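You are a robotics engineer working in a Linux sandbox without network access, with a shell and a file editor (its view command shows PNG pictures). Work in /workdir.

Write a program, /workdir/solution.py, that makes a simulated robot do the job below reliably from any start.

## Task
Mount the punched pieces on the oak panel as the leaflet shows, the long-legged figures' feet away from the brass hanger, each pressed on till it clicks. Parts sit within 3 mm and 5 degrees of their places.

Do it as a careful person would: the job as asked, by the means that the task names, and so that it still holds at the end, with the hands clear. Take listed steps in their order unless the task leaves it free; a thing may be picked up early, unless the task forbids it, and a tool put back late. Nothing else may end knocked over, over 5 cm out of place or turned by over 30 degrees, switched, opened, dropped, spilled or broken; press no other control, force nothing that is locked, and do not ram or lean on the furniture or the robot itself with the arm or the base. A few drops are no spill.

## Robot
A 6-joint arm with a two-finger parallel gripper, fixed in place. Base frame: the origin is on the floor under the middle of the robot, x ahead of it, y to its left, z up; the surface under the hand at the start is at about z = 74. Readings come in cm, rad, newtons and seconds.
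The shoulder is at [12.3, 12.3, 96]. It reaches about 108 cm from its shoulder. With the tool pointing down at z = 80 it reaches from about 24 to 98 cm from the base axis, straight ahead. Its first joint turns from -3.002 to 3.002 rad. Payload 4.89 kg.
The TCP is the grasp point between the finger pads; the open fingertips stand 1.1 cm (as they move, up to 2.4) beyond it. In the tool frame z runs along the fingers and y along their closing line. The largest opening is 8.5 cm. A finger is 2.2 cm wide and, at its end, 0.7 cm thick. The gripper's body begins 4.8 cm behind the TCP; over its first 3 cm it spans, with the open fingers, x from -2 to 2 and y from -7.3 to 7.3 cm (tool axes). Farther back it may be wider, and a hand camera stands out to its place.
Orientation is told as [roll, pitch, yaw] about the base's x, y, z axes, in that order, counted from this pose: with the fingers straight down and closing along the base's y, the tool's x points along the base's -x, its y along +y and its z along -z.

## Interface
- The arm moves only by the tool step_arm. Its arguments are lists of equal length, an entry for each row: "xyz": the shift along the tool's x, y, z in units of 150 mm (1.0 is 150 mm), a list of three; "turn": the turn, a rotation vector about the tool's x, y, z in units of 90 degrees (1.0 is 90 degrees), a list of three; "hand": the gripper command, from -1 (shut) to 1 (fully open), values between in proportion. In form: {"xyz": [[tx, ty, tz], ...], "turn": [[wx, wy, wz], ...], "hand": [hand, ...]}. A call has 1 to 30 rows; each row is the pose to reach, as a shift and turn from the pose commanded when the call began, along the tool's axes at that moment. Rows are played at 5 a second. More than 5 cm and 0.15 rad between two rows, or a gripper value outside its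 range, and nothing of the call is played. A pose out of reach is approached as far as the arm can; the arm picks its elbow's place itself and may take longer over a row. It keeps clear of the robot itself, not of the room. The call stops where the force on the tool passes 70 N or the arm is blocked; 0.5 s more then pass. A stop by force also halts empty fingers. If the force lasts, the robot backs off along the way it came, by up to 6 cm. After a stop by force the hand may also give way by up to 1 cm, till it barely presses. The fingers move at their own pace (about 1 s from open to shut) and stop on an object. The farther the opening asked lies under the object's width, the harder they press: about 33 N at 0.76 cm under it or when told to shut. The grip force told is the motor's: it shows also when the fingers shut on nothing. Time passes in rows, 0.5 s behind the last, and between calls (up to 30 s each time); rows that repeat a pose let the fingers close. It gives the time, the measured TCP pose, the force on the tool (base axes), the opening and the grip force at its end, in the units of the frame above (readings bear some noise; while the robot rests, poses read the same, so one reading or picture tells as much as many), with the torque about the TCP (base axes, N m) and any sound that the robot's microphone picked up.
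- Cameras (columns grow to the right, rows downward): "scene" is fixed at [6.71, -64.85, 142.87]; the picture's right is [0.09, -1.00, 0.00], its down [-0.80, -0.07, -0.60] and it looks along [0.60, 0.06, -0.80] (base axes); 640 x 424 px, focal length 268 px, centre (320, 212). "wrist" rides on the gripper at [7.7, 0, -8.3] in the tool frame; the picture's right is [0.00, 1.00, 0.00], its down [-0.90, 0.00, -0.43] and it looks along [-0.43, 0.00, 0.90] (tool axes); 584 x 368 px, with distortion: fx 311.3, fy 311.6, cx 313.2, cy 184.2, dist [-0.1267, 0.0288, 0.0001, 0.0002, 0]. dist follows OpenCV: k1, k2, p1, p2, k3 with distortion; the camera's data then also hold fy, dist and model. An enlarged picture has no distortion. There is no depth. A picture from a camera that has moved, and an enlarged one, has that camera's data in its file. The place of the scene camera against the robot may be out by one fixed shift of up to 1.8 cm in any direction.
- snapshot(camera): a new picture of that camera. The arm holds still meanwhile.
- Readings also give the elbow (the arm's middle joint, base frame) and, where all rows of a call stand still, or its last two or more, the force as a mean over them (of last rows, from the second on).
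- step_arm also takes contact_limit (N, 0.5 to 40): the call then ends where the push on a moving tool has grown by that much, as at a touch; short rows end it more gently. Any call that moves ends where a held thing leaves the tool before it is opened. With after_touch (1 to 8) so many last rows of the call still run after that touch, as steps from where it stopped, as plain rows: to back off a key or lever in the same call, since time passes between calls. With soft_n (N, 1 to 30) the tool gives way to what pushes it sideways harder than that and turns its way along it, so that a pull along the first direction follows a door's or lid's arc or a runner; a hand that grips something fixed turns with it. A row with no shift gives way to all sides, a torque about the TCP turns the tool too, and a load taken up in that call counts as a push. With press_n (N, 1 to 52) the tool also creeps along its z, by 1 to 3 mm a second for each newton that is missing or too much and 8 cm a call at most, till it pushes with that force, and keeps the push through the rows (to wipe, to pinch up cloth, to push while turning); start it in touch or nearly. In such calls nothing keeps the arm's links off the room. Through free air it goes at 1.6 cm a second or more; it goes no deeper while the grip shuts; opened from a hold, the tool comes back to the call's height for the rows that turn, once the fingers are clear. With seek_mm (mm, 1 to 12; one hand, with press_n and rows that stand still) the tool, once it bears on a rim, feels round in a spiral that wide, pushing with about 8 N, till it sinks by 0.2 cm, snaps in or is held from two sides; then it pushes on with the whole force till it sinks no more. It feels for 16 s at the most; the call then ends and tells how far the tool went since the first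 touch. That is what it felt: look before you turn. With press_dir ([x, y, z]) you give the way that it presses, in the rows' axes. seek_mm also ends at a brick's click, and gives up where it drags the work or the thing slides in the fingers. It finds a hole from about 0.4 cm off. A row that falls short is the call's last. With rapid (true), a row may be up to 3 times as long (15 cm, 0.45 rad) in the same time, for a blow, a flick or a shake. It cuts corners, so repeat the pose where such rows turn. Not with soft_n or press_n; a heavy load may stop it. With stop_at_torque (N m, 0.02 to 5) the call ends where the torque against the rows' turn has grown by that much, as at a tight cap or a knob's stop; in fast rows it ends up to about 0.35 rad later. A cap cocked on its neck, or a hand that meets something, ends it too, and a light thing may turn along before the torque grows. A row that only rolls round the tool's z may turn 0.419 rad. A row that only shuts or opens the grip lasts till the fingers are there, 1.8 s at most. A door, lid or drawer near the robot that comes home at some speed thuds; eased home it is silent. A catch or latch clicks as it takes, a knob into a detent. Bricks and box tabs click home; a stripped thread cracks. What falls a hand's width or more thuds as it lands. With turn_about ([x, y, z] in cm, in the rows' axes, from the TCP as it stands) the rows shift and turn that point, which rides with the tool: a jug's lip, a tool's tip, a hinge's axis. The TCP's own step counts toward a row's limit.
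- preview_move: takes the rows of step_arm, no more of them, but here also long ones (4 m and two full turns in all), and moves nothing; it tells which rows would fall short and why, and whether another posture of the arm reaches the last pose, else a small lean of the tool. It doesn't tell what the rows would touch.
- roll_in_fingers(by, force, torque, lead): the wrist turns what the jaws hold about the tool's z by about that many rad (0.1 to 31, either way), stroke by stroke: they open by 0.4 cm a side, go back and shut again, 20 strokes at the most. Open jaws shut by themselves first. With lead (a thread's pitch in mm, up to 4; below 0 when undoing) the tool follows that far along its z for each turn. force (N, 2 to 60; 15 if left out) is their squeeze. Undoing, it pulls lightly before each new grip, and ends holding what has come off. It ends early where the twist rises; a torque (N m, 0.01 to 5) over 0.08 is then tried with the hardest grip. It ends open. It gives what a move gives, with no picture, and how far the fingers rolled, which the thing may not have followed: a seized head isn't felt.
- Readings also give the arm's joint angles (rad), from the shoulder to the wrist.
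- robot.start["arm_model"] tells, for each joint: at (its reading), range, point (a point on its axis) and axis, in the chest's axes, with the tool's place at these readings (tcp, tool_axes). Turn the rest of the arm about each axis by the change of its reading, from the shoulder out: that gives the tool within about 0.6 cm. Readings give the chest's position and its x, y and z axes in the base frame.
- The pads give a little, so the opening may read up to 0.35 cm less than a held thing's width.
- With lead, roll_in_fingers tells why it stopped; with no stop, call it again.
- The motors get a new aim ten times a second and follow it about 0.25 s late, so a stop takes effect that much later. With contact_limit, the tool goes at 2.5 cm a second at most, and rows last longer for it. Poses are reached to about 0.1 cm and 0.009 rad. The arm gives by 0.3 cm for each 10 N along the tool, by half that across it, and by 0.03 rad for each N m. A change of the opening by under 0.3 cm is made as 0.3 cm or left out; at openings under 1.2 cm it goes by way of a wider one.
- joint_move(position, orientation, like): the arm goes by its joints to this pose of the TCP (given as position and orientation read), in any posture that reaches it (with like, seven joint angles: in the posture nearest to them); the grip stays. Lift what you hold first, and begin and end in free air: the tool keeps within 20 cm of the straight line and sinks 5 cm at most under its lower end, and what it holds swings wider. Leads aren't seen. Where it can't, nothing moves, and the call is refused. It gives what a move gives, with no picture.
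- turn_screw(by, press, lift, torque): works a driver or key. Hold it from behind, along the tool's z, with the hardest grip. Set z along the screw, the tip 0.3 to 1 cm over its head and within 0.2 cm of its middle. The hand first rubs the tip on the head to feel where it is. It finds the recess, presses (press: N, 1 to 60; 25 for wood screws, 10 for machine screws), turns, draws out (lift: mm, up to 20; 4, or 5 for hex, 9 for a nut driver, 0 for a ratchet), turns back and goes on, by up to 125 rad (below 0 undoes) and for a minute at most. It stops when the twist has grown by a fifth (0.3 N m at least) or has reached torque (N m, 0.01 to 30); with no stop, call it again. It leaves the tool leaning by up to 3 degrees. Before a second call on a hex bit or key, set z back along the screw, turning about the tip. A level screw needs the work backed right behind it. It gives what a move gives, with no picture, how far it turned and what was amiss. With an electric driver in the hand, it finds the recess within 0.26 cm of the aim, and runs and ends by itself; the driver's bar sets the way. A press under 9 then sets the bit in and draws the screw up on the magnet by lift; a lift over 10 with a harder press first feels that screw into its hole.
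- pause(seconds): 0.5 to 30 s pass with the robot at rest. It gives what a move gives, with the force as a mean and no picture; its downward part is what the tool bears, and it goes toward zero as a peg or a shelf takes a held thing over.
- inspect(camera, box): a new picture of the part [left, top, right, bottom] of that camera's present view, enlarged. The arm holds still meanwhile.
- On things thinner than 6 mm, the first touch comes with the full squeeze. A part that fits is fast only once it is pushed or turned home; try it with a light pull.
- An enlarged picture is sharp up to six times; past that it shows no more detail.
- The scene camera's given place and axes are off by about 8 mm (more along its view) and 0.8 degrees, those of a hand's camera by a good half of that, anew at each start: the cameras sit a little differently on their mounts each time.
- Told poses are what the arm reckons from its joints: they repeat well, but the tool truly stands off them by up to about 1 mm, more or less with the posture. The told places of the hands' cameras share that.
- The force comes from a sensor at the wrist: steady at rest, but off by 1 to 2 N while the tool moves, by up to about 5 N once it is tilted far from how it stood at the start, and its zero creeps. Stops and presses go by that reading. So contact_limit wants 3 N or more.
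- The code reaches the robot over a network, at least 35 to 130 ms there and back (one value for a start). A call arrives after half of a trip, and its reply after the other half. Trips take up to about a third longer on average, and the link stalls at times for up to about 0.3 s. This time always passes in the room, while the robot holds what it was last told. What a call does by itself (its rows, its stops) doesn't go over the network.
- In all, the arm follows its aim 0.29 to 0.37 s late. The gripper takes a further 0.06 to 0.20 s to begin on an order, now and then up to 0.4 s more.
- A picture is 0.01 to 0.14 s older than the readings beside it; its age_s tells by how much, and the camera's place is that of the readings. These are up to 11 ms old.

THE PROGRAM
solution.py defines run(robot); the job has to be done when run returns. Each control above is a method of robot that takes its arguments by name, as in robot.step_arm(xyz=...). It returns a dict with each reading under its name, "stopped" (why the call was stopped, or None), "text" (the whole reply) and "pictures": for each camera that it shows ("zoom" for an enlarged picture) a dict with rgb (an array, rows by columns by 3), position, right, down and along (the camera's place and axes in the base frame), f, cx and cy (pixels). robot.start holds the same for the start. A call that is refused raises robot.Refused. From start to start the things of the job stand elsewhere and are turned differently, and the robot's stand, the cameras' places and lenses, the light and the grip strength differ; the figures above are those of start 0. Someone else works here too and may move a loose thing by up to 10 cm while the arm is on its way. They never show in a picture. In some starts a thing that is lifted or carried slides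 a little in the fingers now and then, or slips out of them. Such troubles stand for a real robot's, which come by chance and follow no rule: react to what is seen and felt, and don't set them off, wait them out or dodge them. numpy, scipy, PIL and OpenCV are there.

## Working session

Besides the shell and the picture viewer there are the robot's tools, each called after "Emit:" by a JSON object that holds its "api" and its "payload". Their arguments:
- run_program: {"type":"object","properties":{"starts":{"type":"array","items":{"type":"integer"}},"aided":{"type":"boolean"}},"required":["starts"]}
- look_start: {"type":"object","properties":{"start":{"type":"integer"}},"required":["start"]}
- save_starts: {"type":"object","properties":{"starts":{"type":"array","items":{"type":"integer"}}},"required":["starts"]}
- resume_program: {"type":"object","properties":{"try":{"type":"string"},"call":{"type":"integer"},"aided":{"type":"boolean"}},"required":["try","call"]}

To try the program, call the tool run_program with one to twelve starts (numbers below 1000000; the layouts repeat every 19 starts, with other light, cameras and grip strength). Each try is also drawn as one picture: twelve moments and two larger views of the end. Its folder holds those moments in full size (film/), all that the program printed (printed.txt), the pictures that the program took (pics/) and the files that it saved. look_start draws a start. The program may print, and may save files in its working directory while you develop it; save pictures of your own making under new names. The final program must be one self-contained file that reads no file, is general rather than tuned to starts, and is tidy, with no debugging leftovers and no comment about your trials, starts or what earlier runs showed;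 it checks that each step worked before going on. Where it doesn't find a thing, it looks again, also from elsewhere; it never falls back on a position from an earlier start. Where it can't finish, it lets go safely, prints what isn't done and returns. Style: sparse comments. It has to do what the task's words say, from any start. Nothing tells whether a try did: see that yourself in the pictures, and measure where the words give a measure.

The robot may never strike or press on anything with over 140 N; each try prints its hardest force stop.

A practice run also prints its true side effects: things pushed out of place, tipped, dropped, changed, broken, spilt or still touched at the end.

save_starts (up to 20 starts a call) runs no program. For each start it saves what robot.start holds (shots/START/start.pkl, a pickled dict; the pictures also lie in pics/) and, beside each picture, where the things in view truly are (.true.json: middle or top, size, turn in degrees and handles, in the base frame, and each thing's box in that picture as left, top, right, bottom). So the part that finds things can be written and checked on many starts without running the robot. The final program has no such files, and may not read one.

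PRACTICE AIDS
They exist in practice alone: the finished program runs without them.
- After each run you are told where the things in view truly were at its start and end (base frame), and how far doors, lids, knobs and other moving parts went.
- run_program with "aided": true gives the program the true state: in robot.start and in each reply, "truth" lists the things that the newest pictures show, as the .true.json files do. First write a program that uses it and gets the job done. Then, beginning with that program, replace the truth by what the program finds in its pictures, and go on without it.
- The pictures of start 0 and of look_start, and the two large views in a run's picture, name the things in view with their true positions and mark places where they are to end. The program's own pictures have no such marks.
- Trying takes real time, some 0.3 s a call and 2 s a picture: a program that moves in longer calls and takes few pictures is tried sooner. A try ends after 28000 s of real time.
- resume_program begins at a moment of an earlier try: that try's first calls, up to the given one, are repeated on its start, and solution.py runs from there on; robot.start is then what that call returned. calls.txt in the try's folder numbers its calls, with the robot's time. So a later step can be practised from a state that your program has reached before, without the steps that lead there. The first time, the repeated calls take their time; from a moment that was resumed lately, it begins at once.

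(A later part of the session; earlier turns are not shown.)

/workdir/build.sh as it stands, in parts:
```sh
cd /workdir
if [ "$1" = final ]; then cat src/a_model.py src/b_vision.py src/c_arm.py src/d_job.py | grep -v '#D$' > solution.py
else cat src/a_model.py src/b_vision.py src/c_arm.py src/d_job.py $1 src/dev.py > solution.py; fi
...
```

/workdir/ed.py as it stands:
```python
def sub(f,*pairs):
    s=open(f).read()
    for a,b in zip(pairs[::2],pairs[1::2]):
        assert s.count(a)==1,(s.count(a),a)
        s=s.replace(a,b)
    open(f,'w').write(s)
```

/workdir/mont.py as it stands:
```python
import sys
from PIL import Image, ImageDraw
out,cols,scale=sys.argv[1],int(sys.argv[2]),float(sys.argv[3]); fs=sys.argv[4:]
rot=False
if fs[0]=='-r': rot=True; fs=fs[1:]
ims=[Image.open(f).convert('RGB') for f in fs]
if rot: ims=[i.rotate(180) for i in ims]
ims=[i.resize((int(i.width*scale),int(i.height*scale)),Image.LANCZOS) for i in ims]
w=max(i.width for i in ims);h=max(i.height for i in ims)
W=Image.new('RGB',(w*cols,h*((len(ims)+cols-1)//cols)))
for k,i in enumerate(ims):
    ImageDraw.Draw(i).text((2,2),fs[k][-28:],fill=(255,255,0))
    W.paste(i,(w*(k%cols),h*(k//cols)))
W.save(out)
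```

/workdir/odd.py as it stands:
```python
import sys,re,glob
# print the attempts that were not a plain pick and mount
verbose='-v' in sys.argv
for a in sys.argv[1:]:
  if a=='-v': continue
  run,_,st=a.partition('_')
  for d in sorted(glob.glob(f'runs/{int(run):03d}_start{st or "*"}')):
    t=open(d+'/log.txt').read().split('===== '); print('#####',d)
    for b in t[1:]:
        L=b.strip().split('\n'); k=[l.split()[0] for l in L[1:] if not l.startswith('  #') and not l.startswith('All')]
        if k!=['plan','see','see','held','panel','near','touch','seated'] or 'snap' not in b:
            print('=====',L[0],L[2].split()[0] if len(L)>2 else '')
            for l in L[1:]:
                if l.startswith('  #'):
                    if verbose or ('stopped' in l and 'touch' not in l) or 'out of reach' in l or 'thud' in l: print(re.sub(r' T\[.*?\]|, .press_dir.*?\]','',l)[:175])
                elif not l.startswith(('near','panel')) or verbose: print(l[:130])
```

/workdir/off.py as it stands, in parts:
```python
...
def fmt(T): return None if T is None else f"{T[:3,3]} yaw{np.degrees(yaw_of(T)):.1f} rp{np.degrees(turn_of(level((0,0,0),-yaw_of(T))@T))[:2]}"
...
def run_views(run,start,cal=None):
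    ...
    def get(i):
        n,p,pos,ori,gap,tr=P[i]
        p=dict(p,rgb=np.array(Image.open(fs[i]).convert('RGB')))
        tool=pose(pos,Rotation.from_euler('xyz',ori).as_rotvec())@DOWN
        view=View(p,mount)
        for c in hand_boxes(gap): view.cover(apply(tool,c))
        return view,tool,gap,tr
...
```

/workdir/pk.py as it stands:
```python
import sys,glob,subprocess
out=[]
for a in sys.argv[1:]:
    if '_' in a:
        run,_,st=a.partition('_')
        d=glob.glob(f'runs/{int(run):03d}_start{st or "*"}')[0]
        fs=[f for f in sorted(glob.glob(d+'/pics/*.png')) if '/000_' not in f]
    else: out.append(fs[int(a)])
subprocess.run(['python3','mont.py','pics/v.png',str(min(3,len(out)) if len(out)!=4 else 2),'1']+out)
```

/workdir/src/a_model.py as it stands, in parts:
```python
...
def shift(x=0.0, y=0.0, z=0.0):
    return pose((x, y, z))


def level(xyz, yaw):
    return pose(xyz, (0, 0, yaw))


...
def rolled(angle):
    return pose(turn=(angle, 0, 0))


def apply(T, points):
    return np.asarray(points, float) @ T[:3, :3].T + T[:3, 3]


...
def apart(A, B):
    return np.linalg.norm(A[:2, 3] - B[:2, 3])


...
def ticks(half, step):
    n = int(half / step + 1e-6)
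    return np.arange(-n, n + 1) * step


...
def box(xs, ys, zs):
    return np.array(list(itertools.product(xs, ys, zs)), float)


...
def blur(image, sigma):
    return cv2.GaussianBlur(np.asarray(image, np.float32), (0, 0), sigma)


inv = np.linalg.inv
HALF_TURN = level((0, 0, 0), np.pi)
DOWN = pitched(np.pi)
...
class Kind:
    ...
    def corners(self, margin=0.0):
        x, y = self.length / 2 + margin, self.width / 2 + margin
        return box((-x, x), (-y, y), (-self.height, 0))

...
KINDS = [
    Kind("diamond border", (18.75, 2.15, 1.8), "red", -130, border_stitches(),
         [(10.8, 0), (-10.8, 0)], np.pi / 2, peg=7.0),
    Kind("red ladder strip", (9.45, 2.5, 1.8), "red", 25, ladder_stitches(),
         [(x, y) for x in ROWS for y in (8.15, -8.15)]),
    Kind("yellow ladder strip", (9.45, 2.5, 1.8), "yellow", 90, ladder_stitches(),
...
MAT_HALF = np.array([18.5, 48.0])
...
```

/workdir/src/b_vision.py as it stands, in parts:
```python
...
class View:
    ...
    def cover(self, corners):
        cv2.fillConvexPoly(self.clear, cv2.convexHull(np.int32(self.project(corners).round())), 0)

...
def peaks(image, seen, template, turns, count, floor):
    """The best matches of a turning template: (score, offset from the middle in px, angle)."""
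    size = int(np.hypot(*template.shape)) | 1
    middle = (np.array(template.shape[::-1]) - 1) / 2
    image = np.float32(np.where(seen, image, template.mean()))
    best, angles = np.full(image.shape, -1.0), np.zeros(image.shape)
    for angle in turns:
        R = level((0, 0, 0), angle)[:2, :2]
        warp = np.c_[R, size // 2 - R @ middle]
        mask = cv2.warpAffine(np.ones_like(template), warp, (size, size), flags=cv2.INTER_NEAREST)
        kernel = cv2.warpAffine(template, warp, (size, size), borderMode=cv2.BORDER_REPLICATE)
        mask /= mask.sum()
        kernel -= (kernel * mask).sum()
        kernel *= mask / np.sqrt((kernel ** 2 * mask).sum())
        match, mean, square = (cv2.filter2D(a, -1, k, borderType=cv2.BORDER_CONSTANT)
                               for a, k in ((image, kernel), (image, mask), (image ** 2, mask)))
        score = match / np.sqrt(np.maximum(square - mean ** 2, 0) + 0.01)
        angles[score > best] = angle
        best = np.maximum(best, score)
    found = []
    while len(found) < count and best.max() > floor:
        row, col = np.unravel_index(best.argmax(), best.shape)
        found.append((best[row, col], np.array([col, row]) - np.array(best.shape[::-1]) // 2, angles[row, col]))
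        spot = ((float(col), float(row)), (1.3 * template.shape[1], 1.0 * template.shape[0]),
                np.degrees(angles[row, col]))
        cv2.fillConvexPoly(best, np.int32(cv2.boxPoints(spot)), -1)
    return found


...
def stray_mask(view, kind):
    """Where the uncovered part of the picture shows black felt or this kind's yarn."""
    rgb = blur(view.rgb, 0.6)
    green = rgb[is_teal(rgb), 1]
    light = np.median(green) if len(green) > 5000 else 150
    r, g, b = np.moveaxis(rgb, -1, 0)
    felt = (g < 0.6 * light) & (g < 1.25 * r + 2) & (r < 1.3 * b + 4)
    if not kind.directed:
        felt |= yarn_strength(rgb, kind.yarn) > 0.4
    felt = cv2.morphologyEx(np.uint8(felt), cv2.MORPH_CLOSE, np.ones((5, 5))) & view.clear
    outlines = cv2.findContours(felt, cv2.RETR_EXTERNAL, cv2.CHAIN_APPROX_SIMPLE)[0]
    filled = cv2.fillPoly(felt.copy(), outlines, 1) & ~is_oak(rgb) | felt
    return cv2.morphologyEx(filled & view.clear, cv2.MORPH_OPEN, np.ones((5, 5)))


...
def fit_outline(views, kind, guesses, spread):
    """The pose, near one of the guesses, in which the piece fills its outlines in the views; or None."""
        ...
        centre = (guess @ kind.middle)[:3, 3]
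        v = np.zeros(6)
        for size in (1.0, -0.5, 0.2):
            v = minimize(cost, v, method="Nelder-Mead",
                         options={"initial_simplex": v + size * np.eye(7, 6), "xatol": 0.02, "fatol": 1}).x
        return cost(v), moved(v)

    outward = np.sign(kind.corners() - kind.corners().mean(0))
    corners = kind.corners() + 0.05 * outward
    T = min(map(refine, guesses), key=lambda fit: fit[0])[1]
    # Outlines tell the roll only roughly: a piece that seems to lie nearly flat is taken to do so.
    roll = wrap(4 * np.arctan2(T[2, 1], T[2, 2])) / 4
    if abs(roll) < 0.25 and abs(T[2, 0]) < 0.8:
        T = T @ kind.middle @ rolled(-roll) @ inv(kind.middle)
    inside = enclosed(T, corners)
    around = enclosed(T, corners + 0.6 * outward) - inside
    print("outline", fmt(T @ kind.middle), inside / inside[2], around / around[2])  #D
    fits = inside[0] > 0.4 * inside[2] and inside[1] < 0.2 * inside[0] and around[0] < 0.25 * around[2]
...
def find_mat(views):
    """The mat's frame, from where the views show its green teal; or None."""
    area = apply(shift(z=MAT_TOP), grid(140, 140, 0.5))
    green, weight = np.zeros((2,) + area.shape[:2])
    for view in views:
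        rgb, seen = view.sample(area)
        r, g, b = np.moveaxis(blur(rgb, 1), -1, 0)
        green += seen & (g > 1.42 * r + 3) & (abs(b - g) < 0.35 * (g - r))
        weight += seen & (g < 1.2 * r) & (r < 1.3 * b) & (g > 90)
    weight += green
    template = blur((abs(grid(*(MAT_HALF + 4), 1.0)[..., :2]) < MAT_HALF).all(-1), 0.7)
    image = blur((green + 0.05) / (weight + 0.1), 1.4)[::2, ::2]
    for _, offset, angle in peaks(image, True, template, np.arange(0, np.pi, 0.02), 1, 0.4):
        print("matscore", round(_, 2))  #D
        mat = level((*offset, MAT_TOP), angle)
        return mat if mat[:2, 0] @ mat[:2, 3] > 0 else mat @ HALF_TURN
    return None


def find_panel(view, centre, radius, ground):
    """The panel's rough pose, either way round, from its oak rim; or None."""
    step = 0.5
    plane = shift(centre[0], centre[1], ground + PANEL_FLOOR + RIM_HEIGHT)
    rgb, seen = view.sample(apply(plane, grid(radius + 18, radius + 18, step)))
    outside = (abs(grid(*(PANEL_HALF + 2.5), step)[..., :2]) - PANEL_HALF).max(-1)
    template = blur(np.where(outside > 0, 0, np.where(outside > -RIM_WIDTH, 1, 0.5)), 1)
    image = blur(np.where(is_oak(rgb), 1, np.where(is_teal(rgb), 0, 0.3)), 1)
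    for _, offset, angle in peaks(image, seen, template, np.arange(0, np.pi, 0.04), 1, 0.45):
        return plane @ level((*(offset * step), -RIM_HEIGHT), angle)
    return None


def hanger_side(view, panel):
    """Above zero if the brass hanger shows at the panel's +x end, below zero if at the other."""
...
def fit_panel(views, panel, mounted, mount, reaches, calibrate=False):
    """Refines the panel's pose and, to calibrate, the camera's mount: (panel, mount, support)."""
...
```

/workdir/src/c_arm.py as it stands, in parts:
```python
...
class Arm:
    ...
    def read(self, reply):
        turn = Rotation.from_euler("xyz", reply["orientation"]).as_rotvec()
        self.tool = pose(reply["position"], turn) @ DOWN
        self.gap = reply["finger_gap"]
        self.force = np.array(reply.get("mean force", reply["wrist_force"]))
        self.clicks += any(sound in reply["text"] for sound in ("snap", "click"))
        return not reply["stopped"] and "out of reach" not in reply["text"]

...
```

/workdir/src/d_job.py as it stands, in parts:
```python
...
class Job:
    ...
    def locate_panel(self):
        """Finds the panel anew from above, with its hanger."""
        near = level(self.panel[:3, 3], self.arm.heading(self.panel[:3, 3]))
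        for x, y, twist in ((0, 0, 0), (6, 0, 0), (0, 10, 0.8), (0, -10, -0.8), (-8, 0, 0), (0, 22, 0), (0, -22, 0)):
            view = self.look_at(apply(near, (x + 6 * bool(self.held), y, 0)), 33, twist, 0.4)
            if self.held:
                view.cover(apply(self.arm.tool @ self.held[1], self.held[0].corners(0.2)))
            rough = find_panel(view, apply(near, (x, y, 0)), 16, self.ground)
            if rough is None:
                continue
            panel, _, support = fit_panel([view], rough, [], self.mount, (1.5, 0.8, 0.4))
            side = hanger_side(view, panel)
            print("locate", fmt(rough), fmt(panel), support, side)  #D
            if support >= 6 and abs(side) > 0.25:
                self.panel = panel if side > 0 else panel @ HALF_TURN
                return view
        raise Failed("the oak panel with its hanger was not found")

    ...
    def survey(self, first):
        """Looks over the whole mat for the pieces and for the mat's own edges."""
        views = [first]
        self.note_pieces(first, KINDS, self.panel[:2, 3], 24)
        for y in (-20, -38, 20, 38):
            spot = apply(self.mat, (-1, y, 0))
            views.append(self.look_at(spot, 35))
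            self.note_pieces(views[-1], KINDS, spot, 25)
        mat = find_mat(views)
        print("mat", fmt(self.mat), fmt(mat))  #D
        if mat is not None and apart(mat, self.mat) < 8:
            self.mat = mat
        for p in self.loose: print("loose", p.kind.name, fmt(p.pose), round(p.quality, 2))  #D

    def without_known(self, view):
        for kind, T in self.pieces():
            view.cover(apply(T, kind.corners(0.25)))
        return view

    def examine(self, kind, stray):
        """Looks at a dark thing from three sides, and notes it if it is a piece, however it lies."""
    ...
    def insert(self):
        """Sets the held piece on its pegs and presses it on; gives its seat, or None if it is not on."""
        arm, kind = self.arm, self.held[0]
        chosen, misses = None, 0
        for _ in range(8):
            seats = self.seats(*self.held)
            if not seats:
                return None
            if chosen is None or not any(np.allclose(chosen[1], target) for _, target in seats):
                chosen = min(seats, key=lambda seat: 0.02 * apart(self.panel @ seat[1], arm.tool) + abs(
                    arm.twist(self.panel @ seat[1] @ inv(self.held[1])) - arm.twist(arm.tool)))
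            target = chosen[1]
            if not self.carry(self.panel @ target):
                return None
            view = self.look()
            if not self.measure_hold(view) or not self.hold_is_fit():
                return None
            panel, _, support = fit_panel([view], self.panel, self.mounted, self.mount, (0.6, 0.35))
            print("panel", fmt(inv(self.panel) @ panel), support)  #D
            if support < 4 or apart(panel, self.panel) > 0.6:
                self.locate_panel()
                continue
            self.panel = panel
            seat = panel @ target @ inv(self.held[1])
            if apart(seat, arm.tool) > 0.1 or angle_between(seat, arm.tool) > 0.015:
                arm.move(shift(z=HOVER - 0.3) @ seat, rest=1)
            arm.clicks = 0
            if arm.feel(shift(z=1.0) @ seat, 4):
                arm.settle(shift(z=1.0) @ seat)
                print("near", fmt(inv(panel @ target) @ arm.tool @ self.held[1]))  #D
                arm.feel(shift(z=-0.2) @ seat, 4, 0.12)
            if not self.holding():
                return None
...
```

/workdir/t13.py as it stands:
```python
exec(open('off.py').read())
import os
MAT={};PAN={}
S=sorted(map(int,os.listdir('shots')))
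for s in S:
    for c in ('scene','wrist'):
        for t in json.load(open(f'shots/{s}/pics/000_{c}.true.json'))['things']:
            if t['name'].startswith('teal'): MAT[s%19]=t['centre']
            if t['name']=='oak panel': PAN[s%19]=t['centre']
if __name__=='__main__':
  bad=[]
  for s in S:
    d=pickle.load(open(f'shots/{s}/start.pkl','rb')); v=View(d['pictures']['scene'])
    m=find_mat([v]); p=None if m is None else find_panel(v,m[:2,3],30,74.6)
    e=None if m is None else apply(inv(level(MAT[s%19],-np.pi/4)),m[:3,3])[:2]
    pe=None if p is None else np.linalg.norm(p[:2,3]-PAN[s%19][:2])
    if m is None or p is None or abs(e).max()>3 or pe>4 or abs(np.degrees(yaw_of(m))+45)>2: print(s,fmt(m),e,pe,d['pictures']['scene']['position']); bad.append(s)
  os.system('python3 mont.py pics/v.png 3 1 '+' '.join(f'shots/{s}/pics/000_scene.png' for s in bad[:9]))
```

```bash
cd /workdir && python3 - <<'E'
from ed import sub
sub('src/b_vision.py',
'''    green, weight = np.zeros((2,) + area.shape[:2])''','''    green, pale = np.zeros((2,) + area.shape[:2])''',
'''        weight += seen & (g < 1.2 * r) & (r < 1.3 * b) & (g > 90)
    weight += green
''','''        pale += seen & (g < 1.2 * r) & (r < 1.3 * b) & (g > 90)
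''',
'''blur((green + 0.05) / (weight + 0.1), 1.4)''','''blur((green - pale) / (green + pale + 0.1), 1.4)''',
'''from where the views show its green teal; or None."""''','''from where the views show teal against the pale table; or None."""''')
E
time python3 t13.py > t13.out; grep matscore t13.out | sort | uniq -c | head -4; grep -v matscore t13.out
cat > t15.py <<'E'
exec(open('t13.py').read().split("if __name__")[0])
for run,ss in ((15,(14,17,12,1,7,13)),(16,(3,4,6,11,15,16,18)),(17,(22,23,26,31,33,36,37))):
  for s in ss:
    try: get,panel,mount=run_views(run,s)
    except Exception as e: print(run,s,e); continue
    with contextlib.redirect_stdout(io.StringIO()) as b: m=find_mat([get(i)[0] for i in (0,4,5,6,7)])
    print(s,b.getvalue().strip(),fmt(inv(level(MAT[s%19],-np.pi/4))@m))
E
python3 t15.py
```

```text
      1 matscore 0.56
      1 matscore 0.58
      1 matscore 0.61
      1 matscore 0.64
18 [ 57.  -25.   74.6] yaw-44.8 rp[0. 0.] [-0.42  3.54] 2.0 [ 40.08 -64.01 126.48]
24 [ 54.  -29.   74.6] yaw-45.9 rp[0. 0.] [0.57 3.54] 2.080865204668485 [ 21.74 -63.59 126.69]
31 [ 66.  -22.   74.6] yaw-44.8 rp[0. 0.] [-0.85  3.11] 1.1401754250991365 [ 39.91 -49.01 126.49]
35 [ 52.  -36.   74.6] yaw-45.9 rp[0. 0.] [ 4.1 -1.7] 2.9614185789921685 [ 39.45 -63.91 142.58]
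44 [ 46.  -39.   74.6] yaw-44.8 rp[0. 0.] [ 2.05 -3.04] 2.3600847442411874 [ 39.65  62.49 143.86]
46 [ 65.  -36.   74.6] yaw-44.8 rp[0. 0.] [ 3.04 -1.34] 1.9416487838947596 [ 23.18 -64.54 142.61]
69 [ 66.  -22.   74.6] yaw-44.8 rp[0. 0.] [-0.85  3.11] 1.2649110640673507 [ 40.81 -63.98 126.62]
70 [ 68.  -23.   74.6] yaw-44.8 rp[0. 0.] [1.27 3.82] 3.124099870362666 [ 39.73 -63.48 142.76]
14 matscore 0.74 [ 0.07 -0.49  0.3 ] yaw-0.9 rp[0. 0.]
17 matscore 0.73 [ 0.64 -0.21  0.3 ] yaw0.2 rp[0. 0.]
12 matscore 0.75 [0.57 0.28 0.3 ] yaw0.2 rp[0. 0.]
1 matscore 0.78 [0.35 0.78 0.3 ] yaw0.2 rp[0. 0.]
7 matscore 0.73 [0.57 0.71 0.3 ] yaw0.2 rp[0. 0.]
13 matscore 0.75 [0.57 0.28 0.3 ] yaw0.2 rp[0. 0.]
3 matscore 0.73 [ 0.64 -0.21  0.3 ] yaw0.2 rp[0. 0.]
4 matscore 0.77 [ 0.71 -0.28  0.3 ] yaw-0.9 rp[0. 0.]
6 matscore 0.76 [ 0.64 -0.21  0.3 ] yaw0.2 rp[0. 0.]
11 matscore 0.76 [0.64 0.35 0.3 ] yaw0.2 rp[0. 0.]
15 matscore 0.75 [-0.14 -0.28  0.3 ] yaw0.2 rp[0. 0.]
16 matscore 0.76 [-0.14 -0.28  0.3 ] yaw0.2 rp[0. 0.]
18 matscore 0.77 [0.28 0.   0.3 ] yaw0.2 rp[0. 0.]
22 matscore 0.71 [-0.07  0.49  0.3 ] yaw0.2 rp[0. 0.]
23 matscore 0.75 [0.   0.42 0.3 ] yaw0.2 rp[0. 0.]
26 matscore 0.74 [-0.14  0.    0.3 ] yaw0.2 rp[0. 0.]
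31 matscore 0.73 [0.57 0.28 0.3 ] yaw0.2 rp[0. 0.]
33 matscore 0.75 [ 0.07 -0.49  0.3 ] yaw0.2 rp[0. 0.]
36 matscore 0.72 [ 0.64 -0.21  0.3 ] yaw0.2 rp[0. 0.]
37 matscore 0.77 [0.28 0.   0.3 ] yaw0.2 rp[0. 0.]
real	3m14.412s
user	3m7.964s
sys	0m1.155s
```

```bash
cd /workdir && python3 - <<'E'
from ed import sub
sub('src/d_job.py','''        if mat is not None and apart(mat, self.mat) < 8:''','''        if mat is not None:''')
E
grep -v '^  #.* t[0-9]' runs/017_start26/log.txt | tail -22 | cut -c1-200; cat runs/01[5-7]*/log.txt | grep '^panel' | awk '{print $NF}' | sort -n | uniq -c | head -8
```

```text
see [85.78 -4.98 77.78] yaw-137.4 rp[ 0.27 -0.25] 0.999 1.0
  #601 snapshot pic203
see [85.79 -4.99 77.78] yaw-137.4 rp[ 0.1  -0.18] 0.999 1.0
  #605 snapshot pic204
held [-0.02 -0.13 -1.08] yaw-179.9 rp[-0.36  0.15] was [ 0.02  0.   -1.05] yaw179.8 rp[-0.41  0.05] 0.999 0.99
panel [-0.01  0.01 -0.  ] yaw-0.0 rp[-0.  0.] 3.0
  #607 snapshot pic205
locate [ 57.55 -18.32  76.28] yaw135.2 rp[0. 0.] [ 57.55 -18.38  76.3 ] yaw135.5 rp[0. 0.] 10.0 0.0
  #609 snapshot pic206
locate [ 83.53 -45.15  76.28] yaw0.0 rp[0. 0.] [ 83.53 -45.15  76.28] yaw0.0 rp[0. 0.] 0.0 0.0
  #611 snapshot pic207
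locate [39.6  11.   76.28] yaw89.4 rp[0. 0.] [39.6  11.   76.28] yaw89.4 rp[0. 0.] 0.0 0.0
  #613 snapshot pic208
locate [ 75.49 -47.63  76.28] yaw89.4 rp[0. 0.] [ 75.49 -47.63  76.28] yaw89.4 rp[0. 0.] 0.0 0.0
  #615 snapshot pic209
locate [ 57.39 -18.37  76.28] yaw135.2 rp[0. 0.] [ 57.6  -18.34  76.3 ] yaw135.5 rp[0. 0.] 13.0 0.0
  #617 snapshot pic210
locate [48.77 22.98 76.28] yaw178.8 rp[0. 0.] [48.77 22.98 76.28] yaw178.8 rp[0. 0.] 0.0 0.0
  #619 snapshot pic211
locate [ 21.83 -16.11  76.28] yaw89.4 rp[0. 0.] [ 21.83 -16.11  76.28] yaw89.4 rp[0. 0.] 0.0 0.0
Stopped: the oak panel with its hanger was not found.
Not mounted: 2 x long-legged figure block.
      1 3.0
      6 4.0
      2 5.0
      5 6.0
      5 7.0
     32 8.0
     23 9.0
     33 10.0
```

```bash
cd /workdir && python3 pk.py 17_26 204 205 206 207 208 209
```

```text
(no output)
```

View /workdir/pics/v.png

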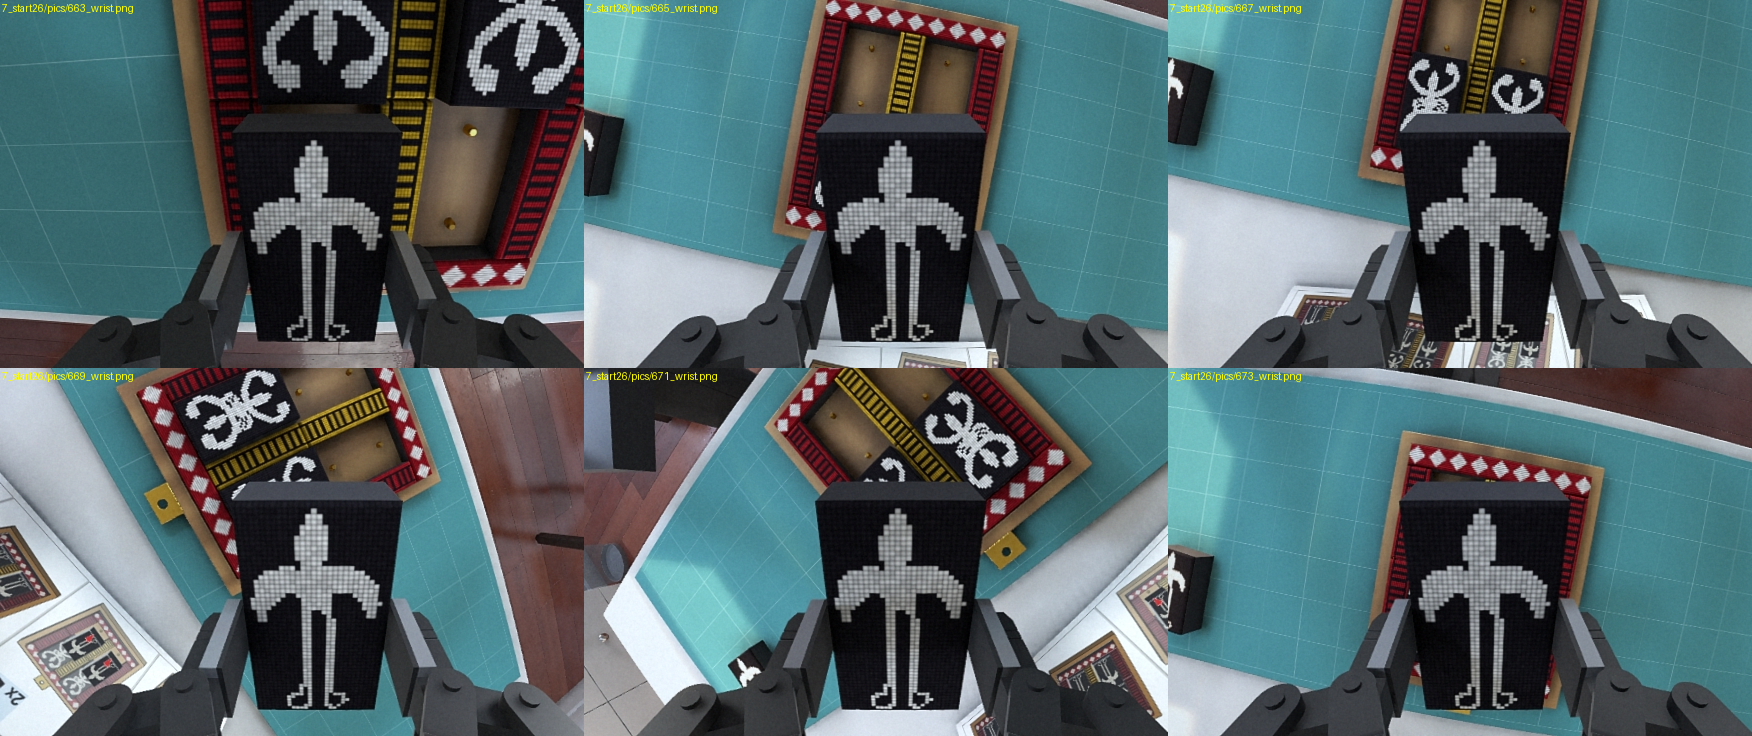

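```bash
cd /workdir && python3 - <<'E'
from ed import sub
sub('src/b_vision.py','borderType=cv2.BORDER_CONSTANT','borderType=cv2.BORDER_REPLICATE')
sub('src/d_job.py',
'''        """Finds the panel anew from above, with its hanger."""''',
'''        """Finds the panel anew from above. The hanger tells its direction, unless a held piece hides it."""''',
'''            if support >= 6 and abs(side) > 0.25:
                self.panel = panel if side > 0 else panel @ HALF_TURN
                return view
''','''            if self.held and abs(side) <= 0.25:
                side = panel[:3, 0] @ self.panel[:3, 0]
            if support >= 6 and abs(side) > 0.25:
                panel = panel if side > 0 else panel @ HALF_TURN
                self.panel = fit_panel([view], panel, self.mounted, self.mount, (0.4,))[0]
                return view
''',
'''        chosen, misses = None, 0
''','''        chosen, misses, relocated = None, 0, False
''',
'''            if support < 4 or apart(panel, self.panel) > 0.6:
                self.locate_panel()
                continue
            self.panel = panel
            seat = panel @ target @ inv(self.held[1])
''','''            if support >= 2 and apart(panel, self.panel) < (0.6 if support >= 4 else 0.1):
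                self.panel = panel
            elif not relocated:
                self.locate_panel()
                relocated = True
                continue
            relocated = False
            seat = self.panel @ target @ inv(self.held[1])
''')
E
cat > t16.py <<'E'
exec(open('off.py').read())
get,panel,mount=run_views(17,26)
k=KINDS[4]
M=[(q,p) for q in KINDS[:4] for p in q.places]
for i in range(205,212):
    v,tool,gap,_=get(i)
    v.cover(apply(tool@DOWN@level((0,-.13,-1.08),np.pi),k.corners(.2)))
    r=find_panel(v,panel[:2,3],16,74.6)
    if r is None: print(i,None); continue
    p,_,s=fit_panel([v],r,[],mount,(1.5,.8,.4)); side=hanger_side(v,p)
    if p[:3,0]@panel[:3,0]<0: p=p@HALF_TURN
    p2,_,s2=fit_panel([v],p,M,mount,(.4,))
    print(i,fmt(inv(panel)@p),s,side,fmt(inv(panel)@p2),s2)
E
python3 t16.py
```

```text
205 [ 0.05 -0.04  0.02] yaw-0.1 rp[0. 0.] 10.0 0.0 [ 0.04 -0.04  0.01] yaw-0.1 rp[0. 0.] 16.0
206 None
207 None
208 None
209 [0.05 0.01 0.01] yaw-0.0 rp[0. 0.] 13.0 0.0 [0.05 0.02 0.02] yaw0.0 rp[0. 0.] 17.0
210 [ 0.12 -0.1  -0.09] yaw-0.0 rp[0. 0.] 6.0 -0.8421052631578947 [ 0.13 -0.08 -0.08] yaw-0.0 rp[0. 0.] 16.0
211 None
```

```bash
cd /workdir && python3 - <<'E'
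from ed import sub
sub('src/b_vision.py','np.arange(0, np.pi, 0.04), 1, 0.45)','np.arange(0, np.pi, 0.04), 1, 0.3)')
E
python3 t16.py; python3 odd.py 17_26 | grep -v '^see \|^known' | cut -c1-140 | sed -n 1,60p
```

```text
205 [ 0.05 -0.04  0.02] yaw-0.1 rp[0. 0.] 10.0 0.0 [ 0.04 -0.04  0.01] yaw-0.1 rp[0. 0.] 16.0
206 [ 0.05 -0.03  0.06] yaw-0.0 rp[0. 0.] 4.0 0.0 [ 0.05 -0.04  0.06] yaw-0.0 rp[0. 0.] 16.0
207 [ 0.05 -0.02 -0.06] yaw-0.0 rp[0. 0.] 8.0 -0.8511796733212341 [ 0.05 -0.03 -0.05] yaw-0.0 rp[0. 0.] 20.0
208 [ 0.02 -0.01  0.02] yaw-0.0 rp[0. 0.] 13.0 -0.8620689655172413 [ 0.02 -0.01  0.03] yaw-0.0 rp[0. 0.] 22.0
209 [0.05 0.01 0.01] yaw-0.0 rp[0. 0.] 13.0 0.0 [0.05 0.02 0.02] yaw0.0 rp[0. 0.] 17.0
210 [ 0.12 -0.1  -0.09] yaw-0.0 rp[0. 0.] 6.0 -0.8421052631578947 [ 0.13 -0.08 -0.08] yaw-0.0 rp[0. 0.] 16.0
211 [-0.02  0.04 -0.08] yaw-0.0 rp[0. 0.] 12.0 -0.8475499092558983 [-0.03  0.   -0.01] yaw-0.1 rp[0. 0.] 26.0
##### runs/017_start26
===== diamond border 0 #17
plan 0.03 0.0 3.14 1.8 0.0 0.0 0.0 0.0 0.0
DROP 0.96 [ 49.17 -10.06  83.71] yaw-134.7 rp[-41.28  -0.08]
===== diamond border 0 #28
plan 0.42 0.0 0.0 1.8 0.0 0.0 0.0 0.0 0.0
held [ 1.86  0.12 -1.45] yaw-0.2 rp[-1.35 -0.69] was [ 1.82  0.02 -1.48] yaw-0.3 rp[-0.05 -0.46] 0.978 0.78
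touch [ 0.03 -0.01  0.2 ] yaw-0.3 rp[-0.1  -0.25]
seated [0.01 0.   0.07] yaw0.0 rp[-0.19  0.05] 0.998 1
===== diamond border 1 #45
plan 0.01 0.0 3.14 1.8 0.0 0.0 0.0 0.0 0.0
DROP 0.21 [69.79  1.23 83.27] yaw-176.0 rp[-32.52  -0.35]
===== diamond border 1 #56
stray [71.17  2.52 75.67] yaw164.6 rp[0. 0.]
outline [70.53  2.55 75.73] yaw164.6 rp[90.   -0.06] [0.93 0.07 1.  ] [0.01 0.96 1.  ]
evidence -0.015843487251911096
evidence 0.011663048356905261
plan 0.02 1.0 3.14 0.0 0.79 0.0 0.0 0.0 0.0
outline [70.67  2.56 75.72] yaw164.2 rp[-90.    -0.52] [0.97 0.03 1.  ] [-0.  1.  1.]
outline [70.81  2.51 75.74] yaw164.1 rp[-90.    -0.73] [0.8  0.02 1.  ] [0.01 0.69 1.  ]
lay [74.1   1.02 84.06] yaw-89.7 rp[ 0. 90.] 0.07
===== diamond border 1 #74
plan 0.65 0.0 3.14 0.0 0.79 0.0 0.0 0.0 0.0
lay [76.89  7.59 76.48] yaw-89.7 rp[0. 0.] 0.71
held [-0.68 -0.05 -1.61] yaw179.8 rp[ 0.36 45.02] was [-0.58 -0.01 -1.87] yaw179.9 rp[-0.12 44.77] 0.928 0.75
===== diamond border 1 #86
plan 0.45 0.0 0.0 1.8 0.0 0.0 0.0 0.0 0.0
plan 0.46 0.0 0.0 1.8 0.0 0.0 0.0 0.0 0.0
held [ 1.88 -0.08 -1.51] yaw0.2 rp[-0.24 -0.06] was [ 1.83 -0.   -1.46] yaw-0.2 rp[-0.14  0.11] 0.98 0.77
touch [0.   0.03 0.13] yaw0.1 rp[-0.06 -0.04]
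seated [0.01 0.02 0.02] yaw0.1 rp[-0.12  0.14] 0.998 1
===== red ladder strip 2 #104
plan 0.15 0.0 3.14 0.0 0.0 0.0 0.0 0.0 0.0
DROP 0.91 [59.57 -9.33 84.2 ] yaw135.7 rp[52.01  0.15]
===== red ladder strip 2 #115
plan 1.64 0.0 3.14 0.0 0.0 0.0 0.0 0.4 0.0
held [-0.12  0.14 -1.83] yaw-179.8 rp[0.98 0.39] was [-0.07  0.01 -1.91] yaw180.0 rp[-0.24 -0.06] 0.98 0.99
touch [ 0.02 -0.01  0.24] yaw-0.0 rp[-0.13  0.23]
seated [ 0.01 -0.02  0.06] yaw-0.1 rp[-0.03 -0.22] 0.99 1
===== red ladder strip 4 #149
plan 4.71 0.0 3.14 1.0 -0.3 0.0 0.0 0.0 0.0
lay [79.73  4.78 76.48] yaw135.3 rp[0. 0.] 0.71
held [ 1.35  0.15 -1.49] yaw179.8 rp[  0.19 -17.07] was [ 1.29  0.   -1.46] yaw-179.6 rp[  0.12 -17.1 ] 0.977 0.97
===== red ladder strip 5 #177
plan 0.44 0.0 3.14 0.0 0.0 0.0 0.0 0.0 0.0
DROP 0.36 [ 33.87 -27.4   84.02] yaw63.7 rp[47.61  0.04]
===== red ladder strip 5 #188
stray [ 29.55 -24.99  75.85] yaw63.1 rp[0. 0.]
outline [ 29.22 -24.97  75.65] yaw64.3 rp[90.   -0.53] [0.95 0.05 1.  ] [0.08 0.92 1.  ]
evidence -0.016488035024663485
evidence -0.009751611483243198
plan 0.11 1.0 3.14 0.0 0.79 0.0 0.0 0.0 0.0
outline [ 29.23 -24.98  75.67] yaw62.9 rp[-90.     0.73] [0.96 0.03 1.  ] [0.26 0.76 1.  ]
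===== red ladder strip 5 #198
stray [ 21.79 -18.08  75.85] yaw45.3 rp[0. 0.]
stray [ 29.61 -25.02  75.85] yaw63.8 rp[0. 0.]
outline [ 29.23 -24.99  75.65] yaw64.2 rp[90.   -0.52] [0.95 0.05 1.  ] [0.08 0.92 1.  ]
evidence -0.01651833758928916
evidence -0.009607380279797757
plan 0.56 1.0 0.0 0.0 0.79 0.0 0.0 0.0 0.0
```

```bash
cd /workdir && cat t10.py; grep -n 'pic5[0-6]$\|^outline' runs/017_start26/log.txt | sed -n 1,16p | cut -c1-120; python3 t10.py 17_26_1 52 53 54 55
```

```text
exec(open('off.py').read())
ims=[]
for a in sys.argv[1:]:
    if '_' in a:
        run,st,k=map(int,a.split('_')); get,panel,mount=run_views(run,st); kind=KINDS[k]
    else:
        v=get(int(a))[0]; m=stray_mask(v,kind); im=v.rgb.copy(); im[m>0]=im[m>0]*.5+(120,0,120); im[v.clear==0]*=.5
        ims.append(im)
while len(ims)%3: ims.append(ims[0]*0)
Image.fromarray(np.uint8(np.vstack([np.hstack(ims[i:i+3]) for i in range(0,len(ims),3)]).clip(0,255))).save('pics/v.png')
101:outline [70.53  2.55 75.73] yaw164.6 rp[90.   -0.06] [0.93 0.07 1.  ] [0.01 0.96 1.  ]
108:outline [70.67  2.56 75.72] yaw164.2 rp[-90.    -0.52] [0.97 0.03 1.  ] [-0.  1.  1.]
111:outline [70.81  2.51 75.74] yaw164.1 rp[-90.    -0.73] [0.8  0.02 1.  ] [0.01 0.69 1.  ]
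288:  #180 snapshot pic50
299:  #188 snapshot pic51
302:  #190 snapshot pic52
304:  #192 snapshot pic53
306:  #194 snapshot pic54
307:outline [ 29.22 -24.97  75.65] yaw64.3 rp[90.   -0.53] [0.95 0.05 1.  ] [0.08 0.92 1.  ]
313:  #196 snapshot pic55
314:outline [ 29.23 -24.98  75.67] yaw62.9 rp[-90.     0.73] [0.96 0.03 1.  ] [0.26 0.76 1.  ]
317:  #198 snapshot pic56
333:outline [ 29.23 -24.99  75.65] yaw64.2 rp[90.   -0.52] [0.95 0.05 1.  ] [0.08 0.92 1.  ]
340:outline [ 29.25 -24.97  75.68] yaw62.0 rp[-90.    -0.03] [0.96 0.03 1.  ] [0.25 0.76 1.  ]
343:outline [ 29.25 -24.91  75.69] yaw65.9 rp[-90.     0.49] [0.97 0.   1.  ] [0.25 0.73 1.  ]
357:outline [ 13.53 -19.66  77.18] yaw56.8 rp[-26.84 -16.56] [0.89 0.05 1.  ] [0.45 0.29 1.  ]
```

View /workdir/pics/v.png

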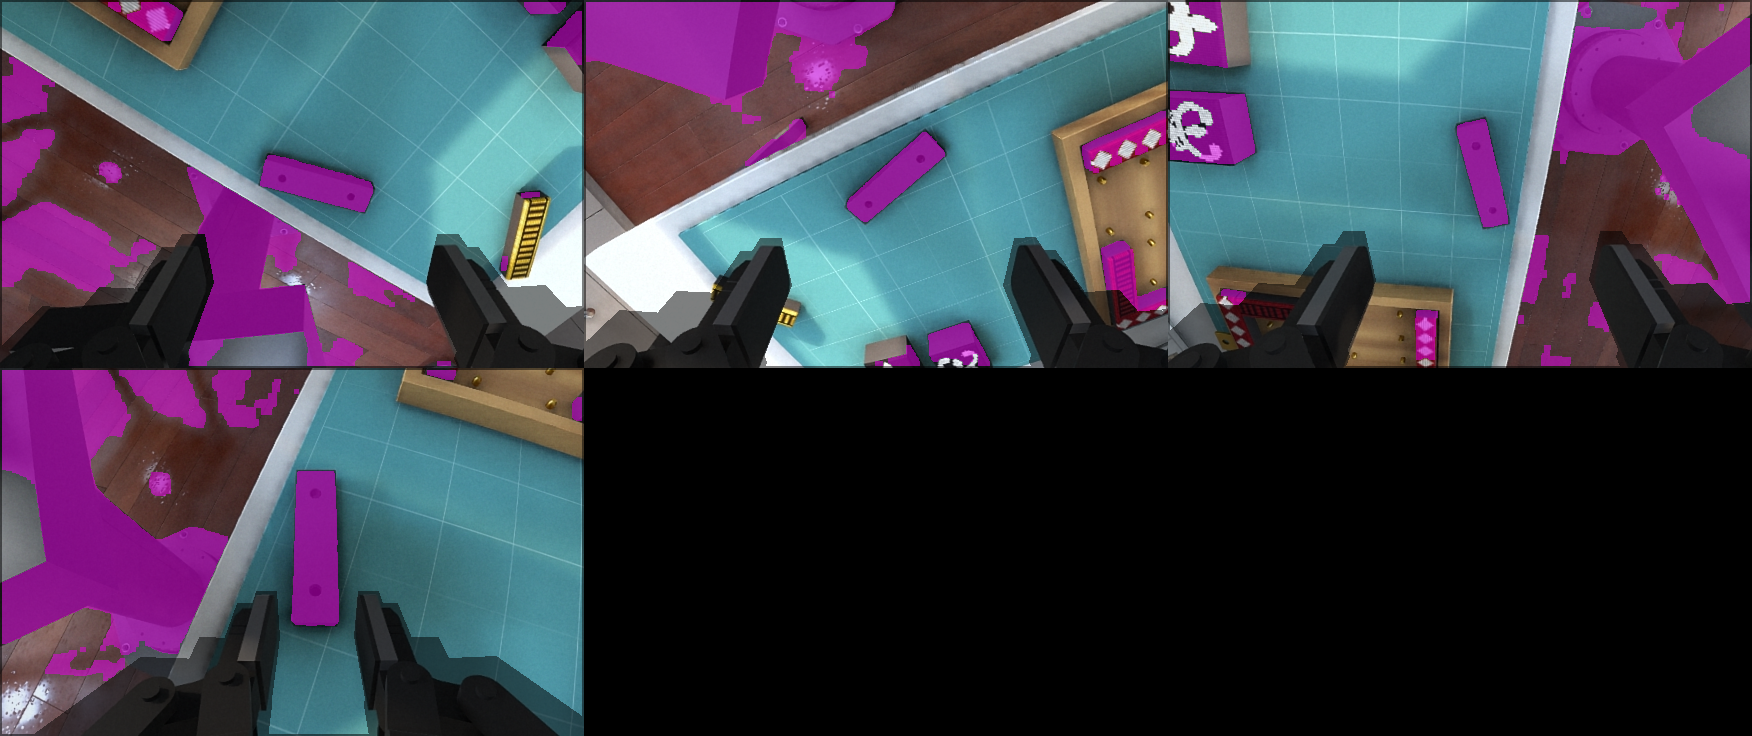

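```bash
cd /workdir && cat > t17.py <<'E'
exec(open('t13.py').read().split("if __name__")[0])
import re
for d in sorted(glob.glob('runs/01[3-9]_start*')):
    run,st=int(d[5:8]),int(d.split('start')[1])
    if st==20 or not os.path.exists(d+'/log.txt'): continue
    L=open(d+'/log.txt').read().split('\n')
    if not any(l.startswith('calibrate') for l in L): continue
    get,panel,mount=run_views(run,st); mat=level([*MAT[st%19][:2],74.6],-np.pi/4); done=[]
    for i,l in enumerate(L):
        if l.startswith('====='): kind=[k for k in KINDS if k.name in l][0]
        if 'snapshot' in l: pic=int(l.split('pic')[1])
        if l.startswith('outline') and L[i+1].startswith('evidence'):
            v=[float(x) for x in re.findall(r'-?\d+\.?\d*',l)]
            if any(np.hypot(v[0]-a,v[1]-b)<1 for a,b in done) or v[2]>74.8+kind.width/2+.3: continue
            done.append(v[:2])
            G=[get(j) for j in (pic-2,pic-1,pic)]; views=[g[0] for g in G]
            tr=[t for g in G for t in g[3] or [] if t['name']==kind.name]
            if not tr: continue
            t=min(tr,key=lambda t:np.hypot(t['centre'][0]-v[0],t['centre'][1]-v[1]))
            for w in views:
                for y in ticks(60,4): w.cover(apply(mat,box((-34,-19.5),(y-2,y+2),(0,))))
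            T=level(v[:3],np.radians(v[3]))
            with contextlib.redirect_stdout(io.StringIO()) as b: f=fit_outline(views,kind,[T@rolled(a)@inv(kind.middle) for a in (0,np.pi/2)],(1,1,1,.2,.2,.2))
            print(run,st,pic,kind.name[:6],t['centre'],'| was',v[2],v[4],'|',b.getvalue().strip()[8:])
E
python3 - <<'E'
from ed import sub
sub('src/b_vision.py',
'''    felt = cv2.morphologyEx(np.uint8(felt), cv2.MORPH_CLOSE, np.ones((5, 5))) & view.clear
''','''    felt = cv2.morphologyEx(np.uint8(felt), cv2.MORPH_CLOSE, np.ones((5, 5)))
    fringe = 2 * g < cv2.erode(g, np.ones((5, 5))) + cv2.dilate(g, np.ones((5, 5))) - 10
    felt = (felt | cv2.dilate(felt, np.ones((3, 3))) & fringe) & view.clear
''',
'''    corners = kind.corners() + 0.05 * outward
''','''    corners = kind.corners()
''')
E
python3 t17.py
```

```text
15 7 39 red la [74.5, -3.4, 75.9] | was 75.98 89.99 | [74.79 -3.26 76.01] yaw152.6 rp[90.    0.93] [0.98 0.02 1.  ] [0.09 0.91 1.  ]
17 22 35 red la [63.5, -24.1, 75.5] | was 75.51 0.0 | [ 63.53 -24.13  75.74] yaw137.2 rp[ 0.   -1.06] [0.99 0.01 1.  ] [0.36 0.64 1.  ]
17 22 81 long-l [63.8, -27.0, 76.1] | was 76.11 -0.0 | [ 63.72 -27.1   76.24] yaw170.5 rp[-0.   -0.45] [0.99 0.01 1.  ] [0.02 0.98 1.  ]
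17 22 96 long-l [30.7, -42.9, 77.3] | was 77.22 89.98 | [ 30.65 -42.96  77.39] yaw138.2 rp[89.99  1.09] [0.98 0.02 1.  ] [0.02 0.98 1.  ]
17 23 38 red la [61.0, -5.6, 75.9] | was 76.1 90.0 | [61.16 -5.37 76.21] yaw157.2 rp[90.   -0.66] [0.98 0.02 1.  ] [0.1 0.9 1. ]
17 23 43 red la [60.9, 1.5, 75.9] | was 75.96 89.99 | [60.98  1.84 76.03] yaw157.4 rp[90.    0.39] [0.99 0.01 1.  ] [0.05 0.95 1.  ]
17 23 110 horned [54.9, -2.4, 77.3] | was 77.35 89.99 | [54.96 -2.3  77.42] yaw148.5 rp[90.    0.23] [0.99 0.01 1.  ] [0.14 0.86 1.  ]
17 23 129 long-l [38.3, -32.0, 76.1] | was 76.17 0.0 | [ 38.48 -31.77  76.31] yaw113.0 rp[ 0.   -0.29] [0.99 0.01 1.  ] [0.03 0.97 1.  ]
17 26 20 diamon [70.5, 2.5, 75.7] | was 75.73 90.0 | [70.57  2.57 75.87] yaw164.4 rp[90.   -0.02] [0.99 0.02 1.  ] [0.05 0.94 1.  ]
17 26 54 red la [29.2, -25.1, 75.5] | was 75.65 90.0 | [ 29.25 -24.91  75.74] yaw63.9 rp[0.   0.86] [0.96 0.04 1.  ] [0.01 0.99 1.  ]
17 26 174 yellow [64.1, -4.0, 75.5] | was 75.55 0.0 | [64.14 -3.85 75.79] yaw110.4 rp[-0.   1.4] [0.96 0.04 1.  ] [0.02 0.98 1.  ]
17 33 60 yellow [49.8, -25.4, 75.9] | was 75.68 89.95 | [ 49.81 -25.49  75.63] yaw136.0 rp[89.98  1.87] [0.93 0.07 1.  ] [0.06 0.93 1.  ]
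17 37 156 horned [49.8, -48.1, 77.3] | was 77.13 90.0 | [ 49.78 -48.22  77.3 ] yaw145.0 rp[90.   -0.58] [0.98 0.02 1.  ] [0.01 0.99 1.  ]
```

```bash
cd /workdir && python3 - <<'E'
from ed import sub
sub('src/b_vision.py','''    corners = kind.corners()
    T = min(''','''    corners = kind.corners() + 0.02 * outward
    T = min(''')
sub('src/d_job.py','''    def without_known(self, view):
''','''    def without_known(self, view):
        """Covers the known pieces, and the floor in front of the table."""
''','''            view.cover(apply(T, kind.corners(0.25)))
''','''            view.cover(apply(T, kind.corners(0.25)))
        for y in ticks(60, 4):
            view.cover(apply(self.mat @ shift(-MAT_HALF[0], y), box((-15, -1), (-2, 2), (0,))))
''')
E
python3 odd.py 17_31 | grep -v '^see \|^known' | cut -c1-140 | sed -n 1,40p; grep -n -B8 -A8 '^drag' runs/017_start31/log.txt | sed -n 1,20p | cut -c1-200
```

```text
##### runs/017_start31
===== diamond border 0 #17
plan 0.27 0.0 3.14 1.8 0.0 0.0 0.0 0.0 0.0
===== diamond border 0 #22
plan 0.29 0.0 3.14 1.8 0.0 0.0 0.0 0.0 0.0
DROP 0.82 [ 49.32 -31.68  84.08] yaw118.3 rp[52.74 -0.13]
===== diamond border 0 #34
plan 9.95 0.0 3.14 2.8 0.0 0.0 0.0 0.0 0.0
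drag [ 1.96 -2.27  0.  ] yaw0.0 rp[0. 0.]
===== diamond border 0 #47
plan 10.83 0.0 3.14 1.8 0.0 0.0 0.0 0.0 0.0
drag [ 1.95 -2.28  0.  ] yaw0.0 rp[0. 0.]
===== diamond border 0 #60
plan 12.8 0.0 3.14 2.8 0.0 0.45 0.0 0.0 0.0
drag [ 1.96 -2.27  0.  ] yaw0.0 rp[0. 0.]
===== diamond border 0 #73
plan 13.15 0.0 0.0 1.8 0.0 0.0 -0.14 0.4 0.0
drag [ 1.95 -2.28  0.  ] yaw0.0 rp[0. 0.]
===== diamond border 0 #87
plan 12.89 0.0 0.0 1.8 0.0 0.0 0.14 0.4 0.0
drag [ 1.96 -2.28  0.  ] yaw0.0 rp[0. 0.]
===== diamond border 0 #100
plan 12.72 0.0 3.14 1.8 0.0 0.0 0.0 0.0 0.0
drag [ 1.96 -2.28  0.  ] yaw0.0 rp[0. 0.]
===== diamond border 0 #113
plan 13.64 0.0 0.0 2.8 0.0 -0.45 0.0 0.0 0.0
drag [ 1.95 -2.28  0.  ] yaw0.0 rp[0. 0.]
===== diamond border 0 #126
plan 14.02 0.0 3.14 1.8 -0.1 0.45 0.0 0.0 0.0
drag [ 1.96 -2.27  0.  ] yaw0.0 rp[0. 0.]
===== diamond border 0 #139
plan 14.15 0.0 0.0 1.8 -0.2 -0.45 0.0 0.0 0.0
drag [ 1.95 -2.28  0.  ] yaw0.0 rp[0. 0.]
===== diamond border 0 #152
plan 14.13 0.0 0.0 2.8 0.0 0.0 -0.14 0.4 0.0
drag [ 1.96 -2.27  0.  ] yaw0.0 rp[0. 0.]
===== diamond border 0 #166
plan 14.12 0.0 3.14 2.8 0.3 0.0 0.0 0.0 0.0
drag [ 1.96 -2.27  0.  ] yaw0.0 rp[0. 0.]
===== diamond border 0 #179
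65-  #35 t98.7 n6  p[48.42, -29.49, 84.82] o[-0.009, 0.005, -0.864] F[0.27, -1.0, 0.59] T[0.07, 0.04, 0.03] g2.96/0.1
66-  #36 snapshot pic14
67-see [ 50.2  -31.68  76.33] yaw130.6 rp[ 0.11 -0.09] 0.996 1.0
68-  #37 t100.4 n4  p[48.42, -29.52, 80.99] o[-0.002, 0.0, -0.855] F[-0.1, -0.52, 0.52] T[0.05, -0.06, 0.02] g2.96/0.0
69-  #38 snapshot pic15
70-see [ 50.22 -31.64  76.33] yaw130.7 rp[ 0.   -0.08] 0.997 1.0
71-  #39 t102.4 n8 {'contact_limit': 5} p[48.43, -29.52, 79.26] o[0.0, 0.0, -0.855] F[-0.1, -0.1, 1.3] T[0.02, -0.02, 0.01] g2.96/0.3 stopped in row 7: touch
72-  #40 t104.0 n4  p[48.4, -29.48, 83.24] o[0.0, 0.0, -0.864] F[-0.74, 0.47, 0.28] T[-0.06, -0.1, 0.01] g2.96/0.1
73:drag [ 1.96 -2.27  0.  ] yaw0.0 rp[0. 0.]
74-  #41 t108.1 n17  p[50.53, -31.97, 81.72] o[-0.003, 0.003, -2.429] F[0.22, 0.33, 0.53] T[-0.09, -0.06, 0.02] g1.95/0.1
75-  #42 t111.2 n17 {'contact_limit': 4} p[50.57, -32.03, 79.3] o[-0.002, 0.003, -2.429] F[0.0, 0.1, 1.2] T[-0.03, 0.0, 0.02] g1.95/0.5 stopped in row 13: touch
76-  #43 t112.6 n3 {'press_n': 6, 'press_dir': [-0.002999995500001903, 0.0019999896666796834, 0.9999935000130415]} p[50.45, -32.04, 78.89] o[-0.003, 0.003, -2.429] F[0.13, -0.23, 0.73] T[0.08, 0.07, 0
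77-  #44 t115.5 n11 {'contact_limit': 7} p[52.43, -34.31, 78.94] o[-0.003, 0.003, -2.429] F[-0.3, -0.8, 0.0] T[0.11, -0.03, 0.02] g1.95/0.1
78-  #45 t117.0 n4  p[52.42, -34.3, 84.95] o[-0.002, -0.003, -2.43] F[-0.77, -0.58, 0.94] T[0.07, -0.1, 0.03] g1.95/0.0
79-===== diamond border 0
80-  #46 t120.9 n16  p[49.93, -31.3, 95.95] o[0.002, 0.252, -0.871] F[-0.49, -0.72, 1.11] T[0.13, -0.07, -0.02] g8.53/0.0
81-  #47 snapshot pic16
--
85-  #48 t124.7 n6  p[49.08, -30.23, 84.79] o[-0.009, -0.005, -0.864] F[0.21, -0.8, 0.39] T[0.06, 0.0, 0.03] g2.91/0.0
86-  #49 snapshot pic17
```

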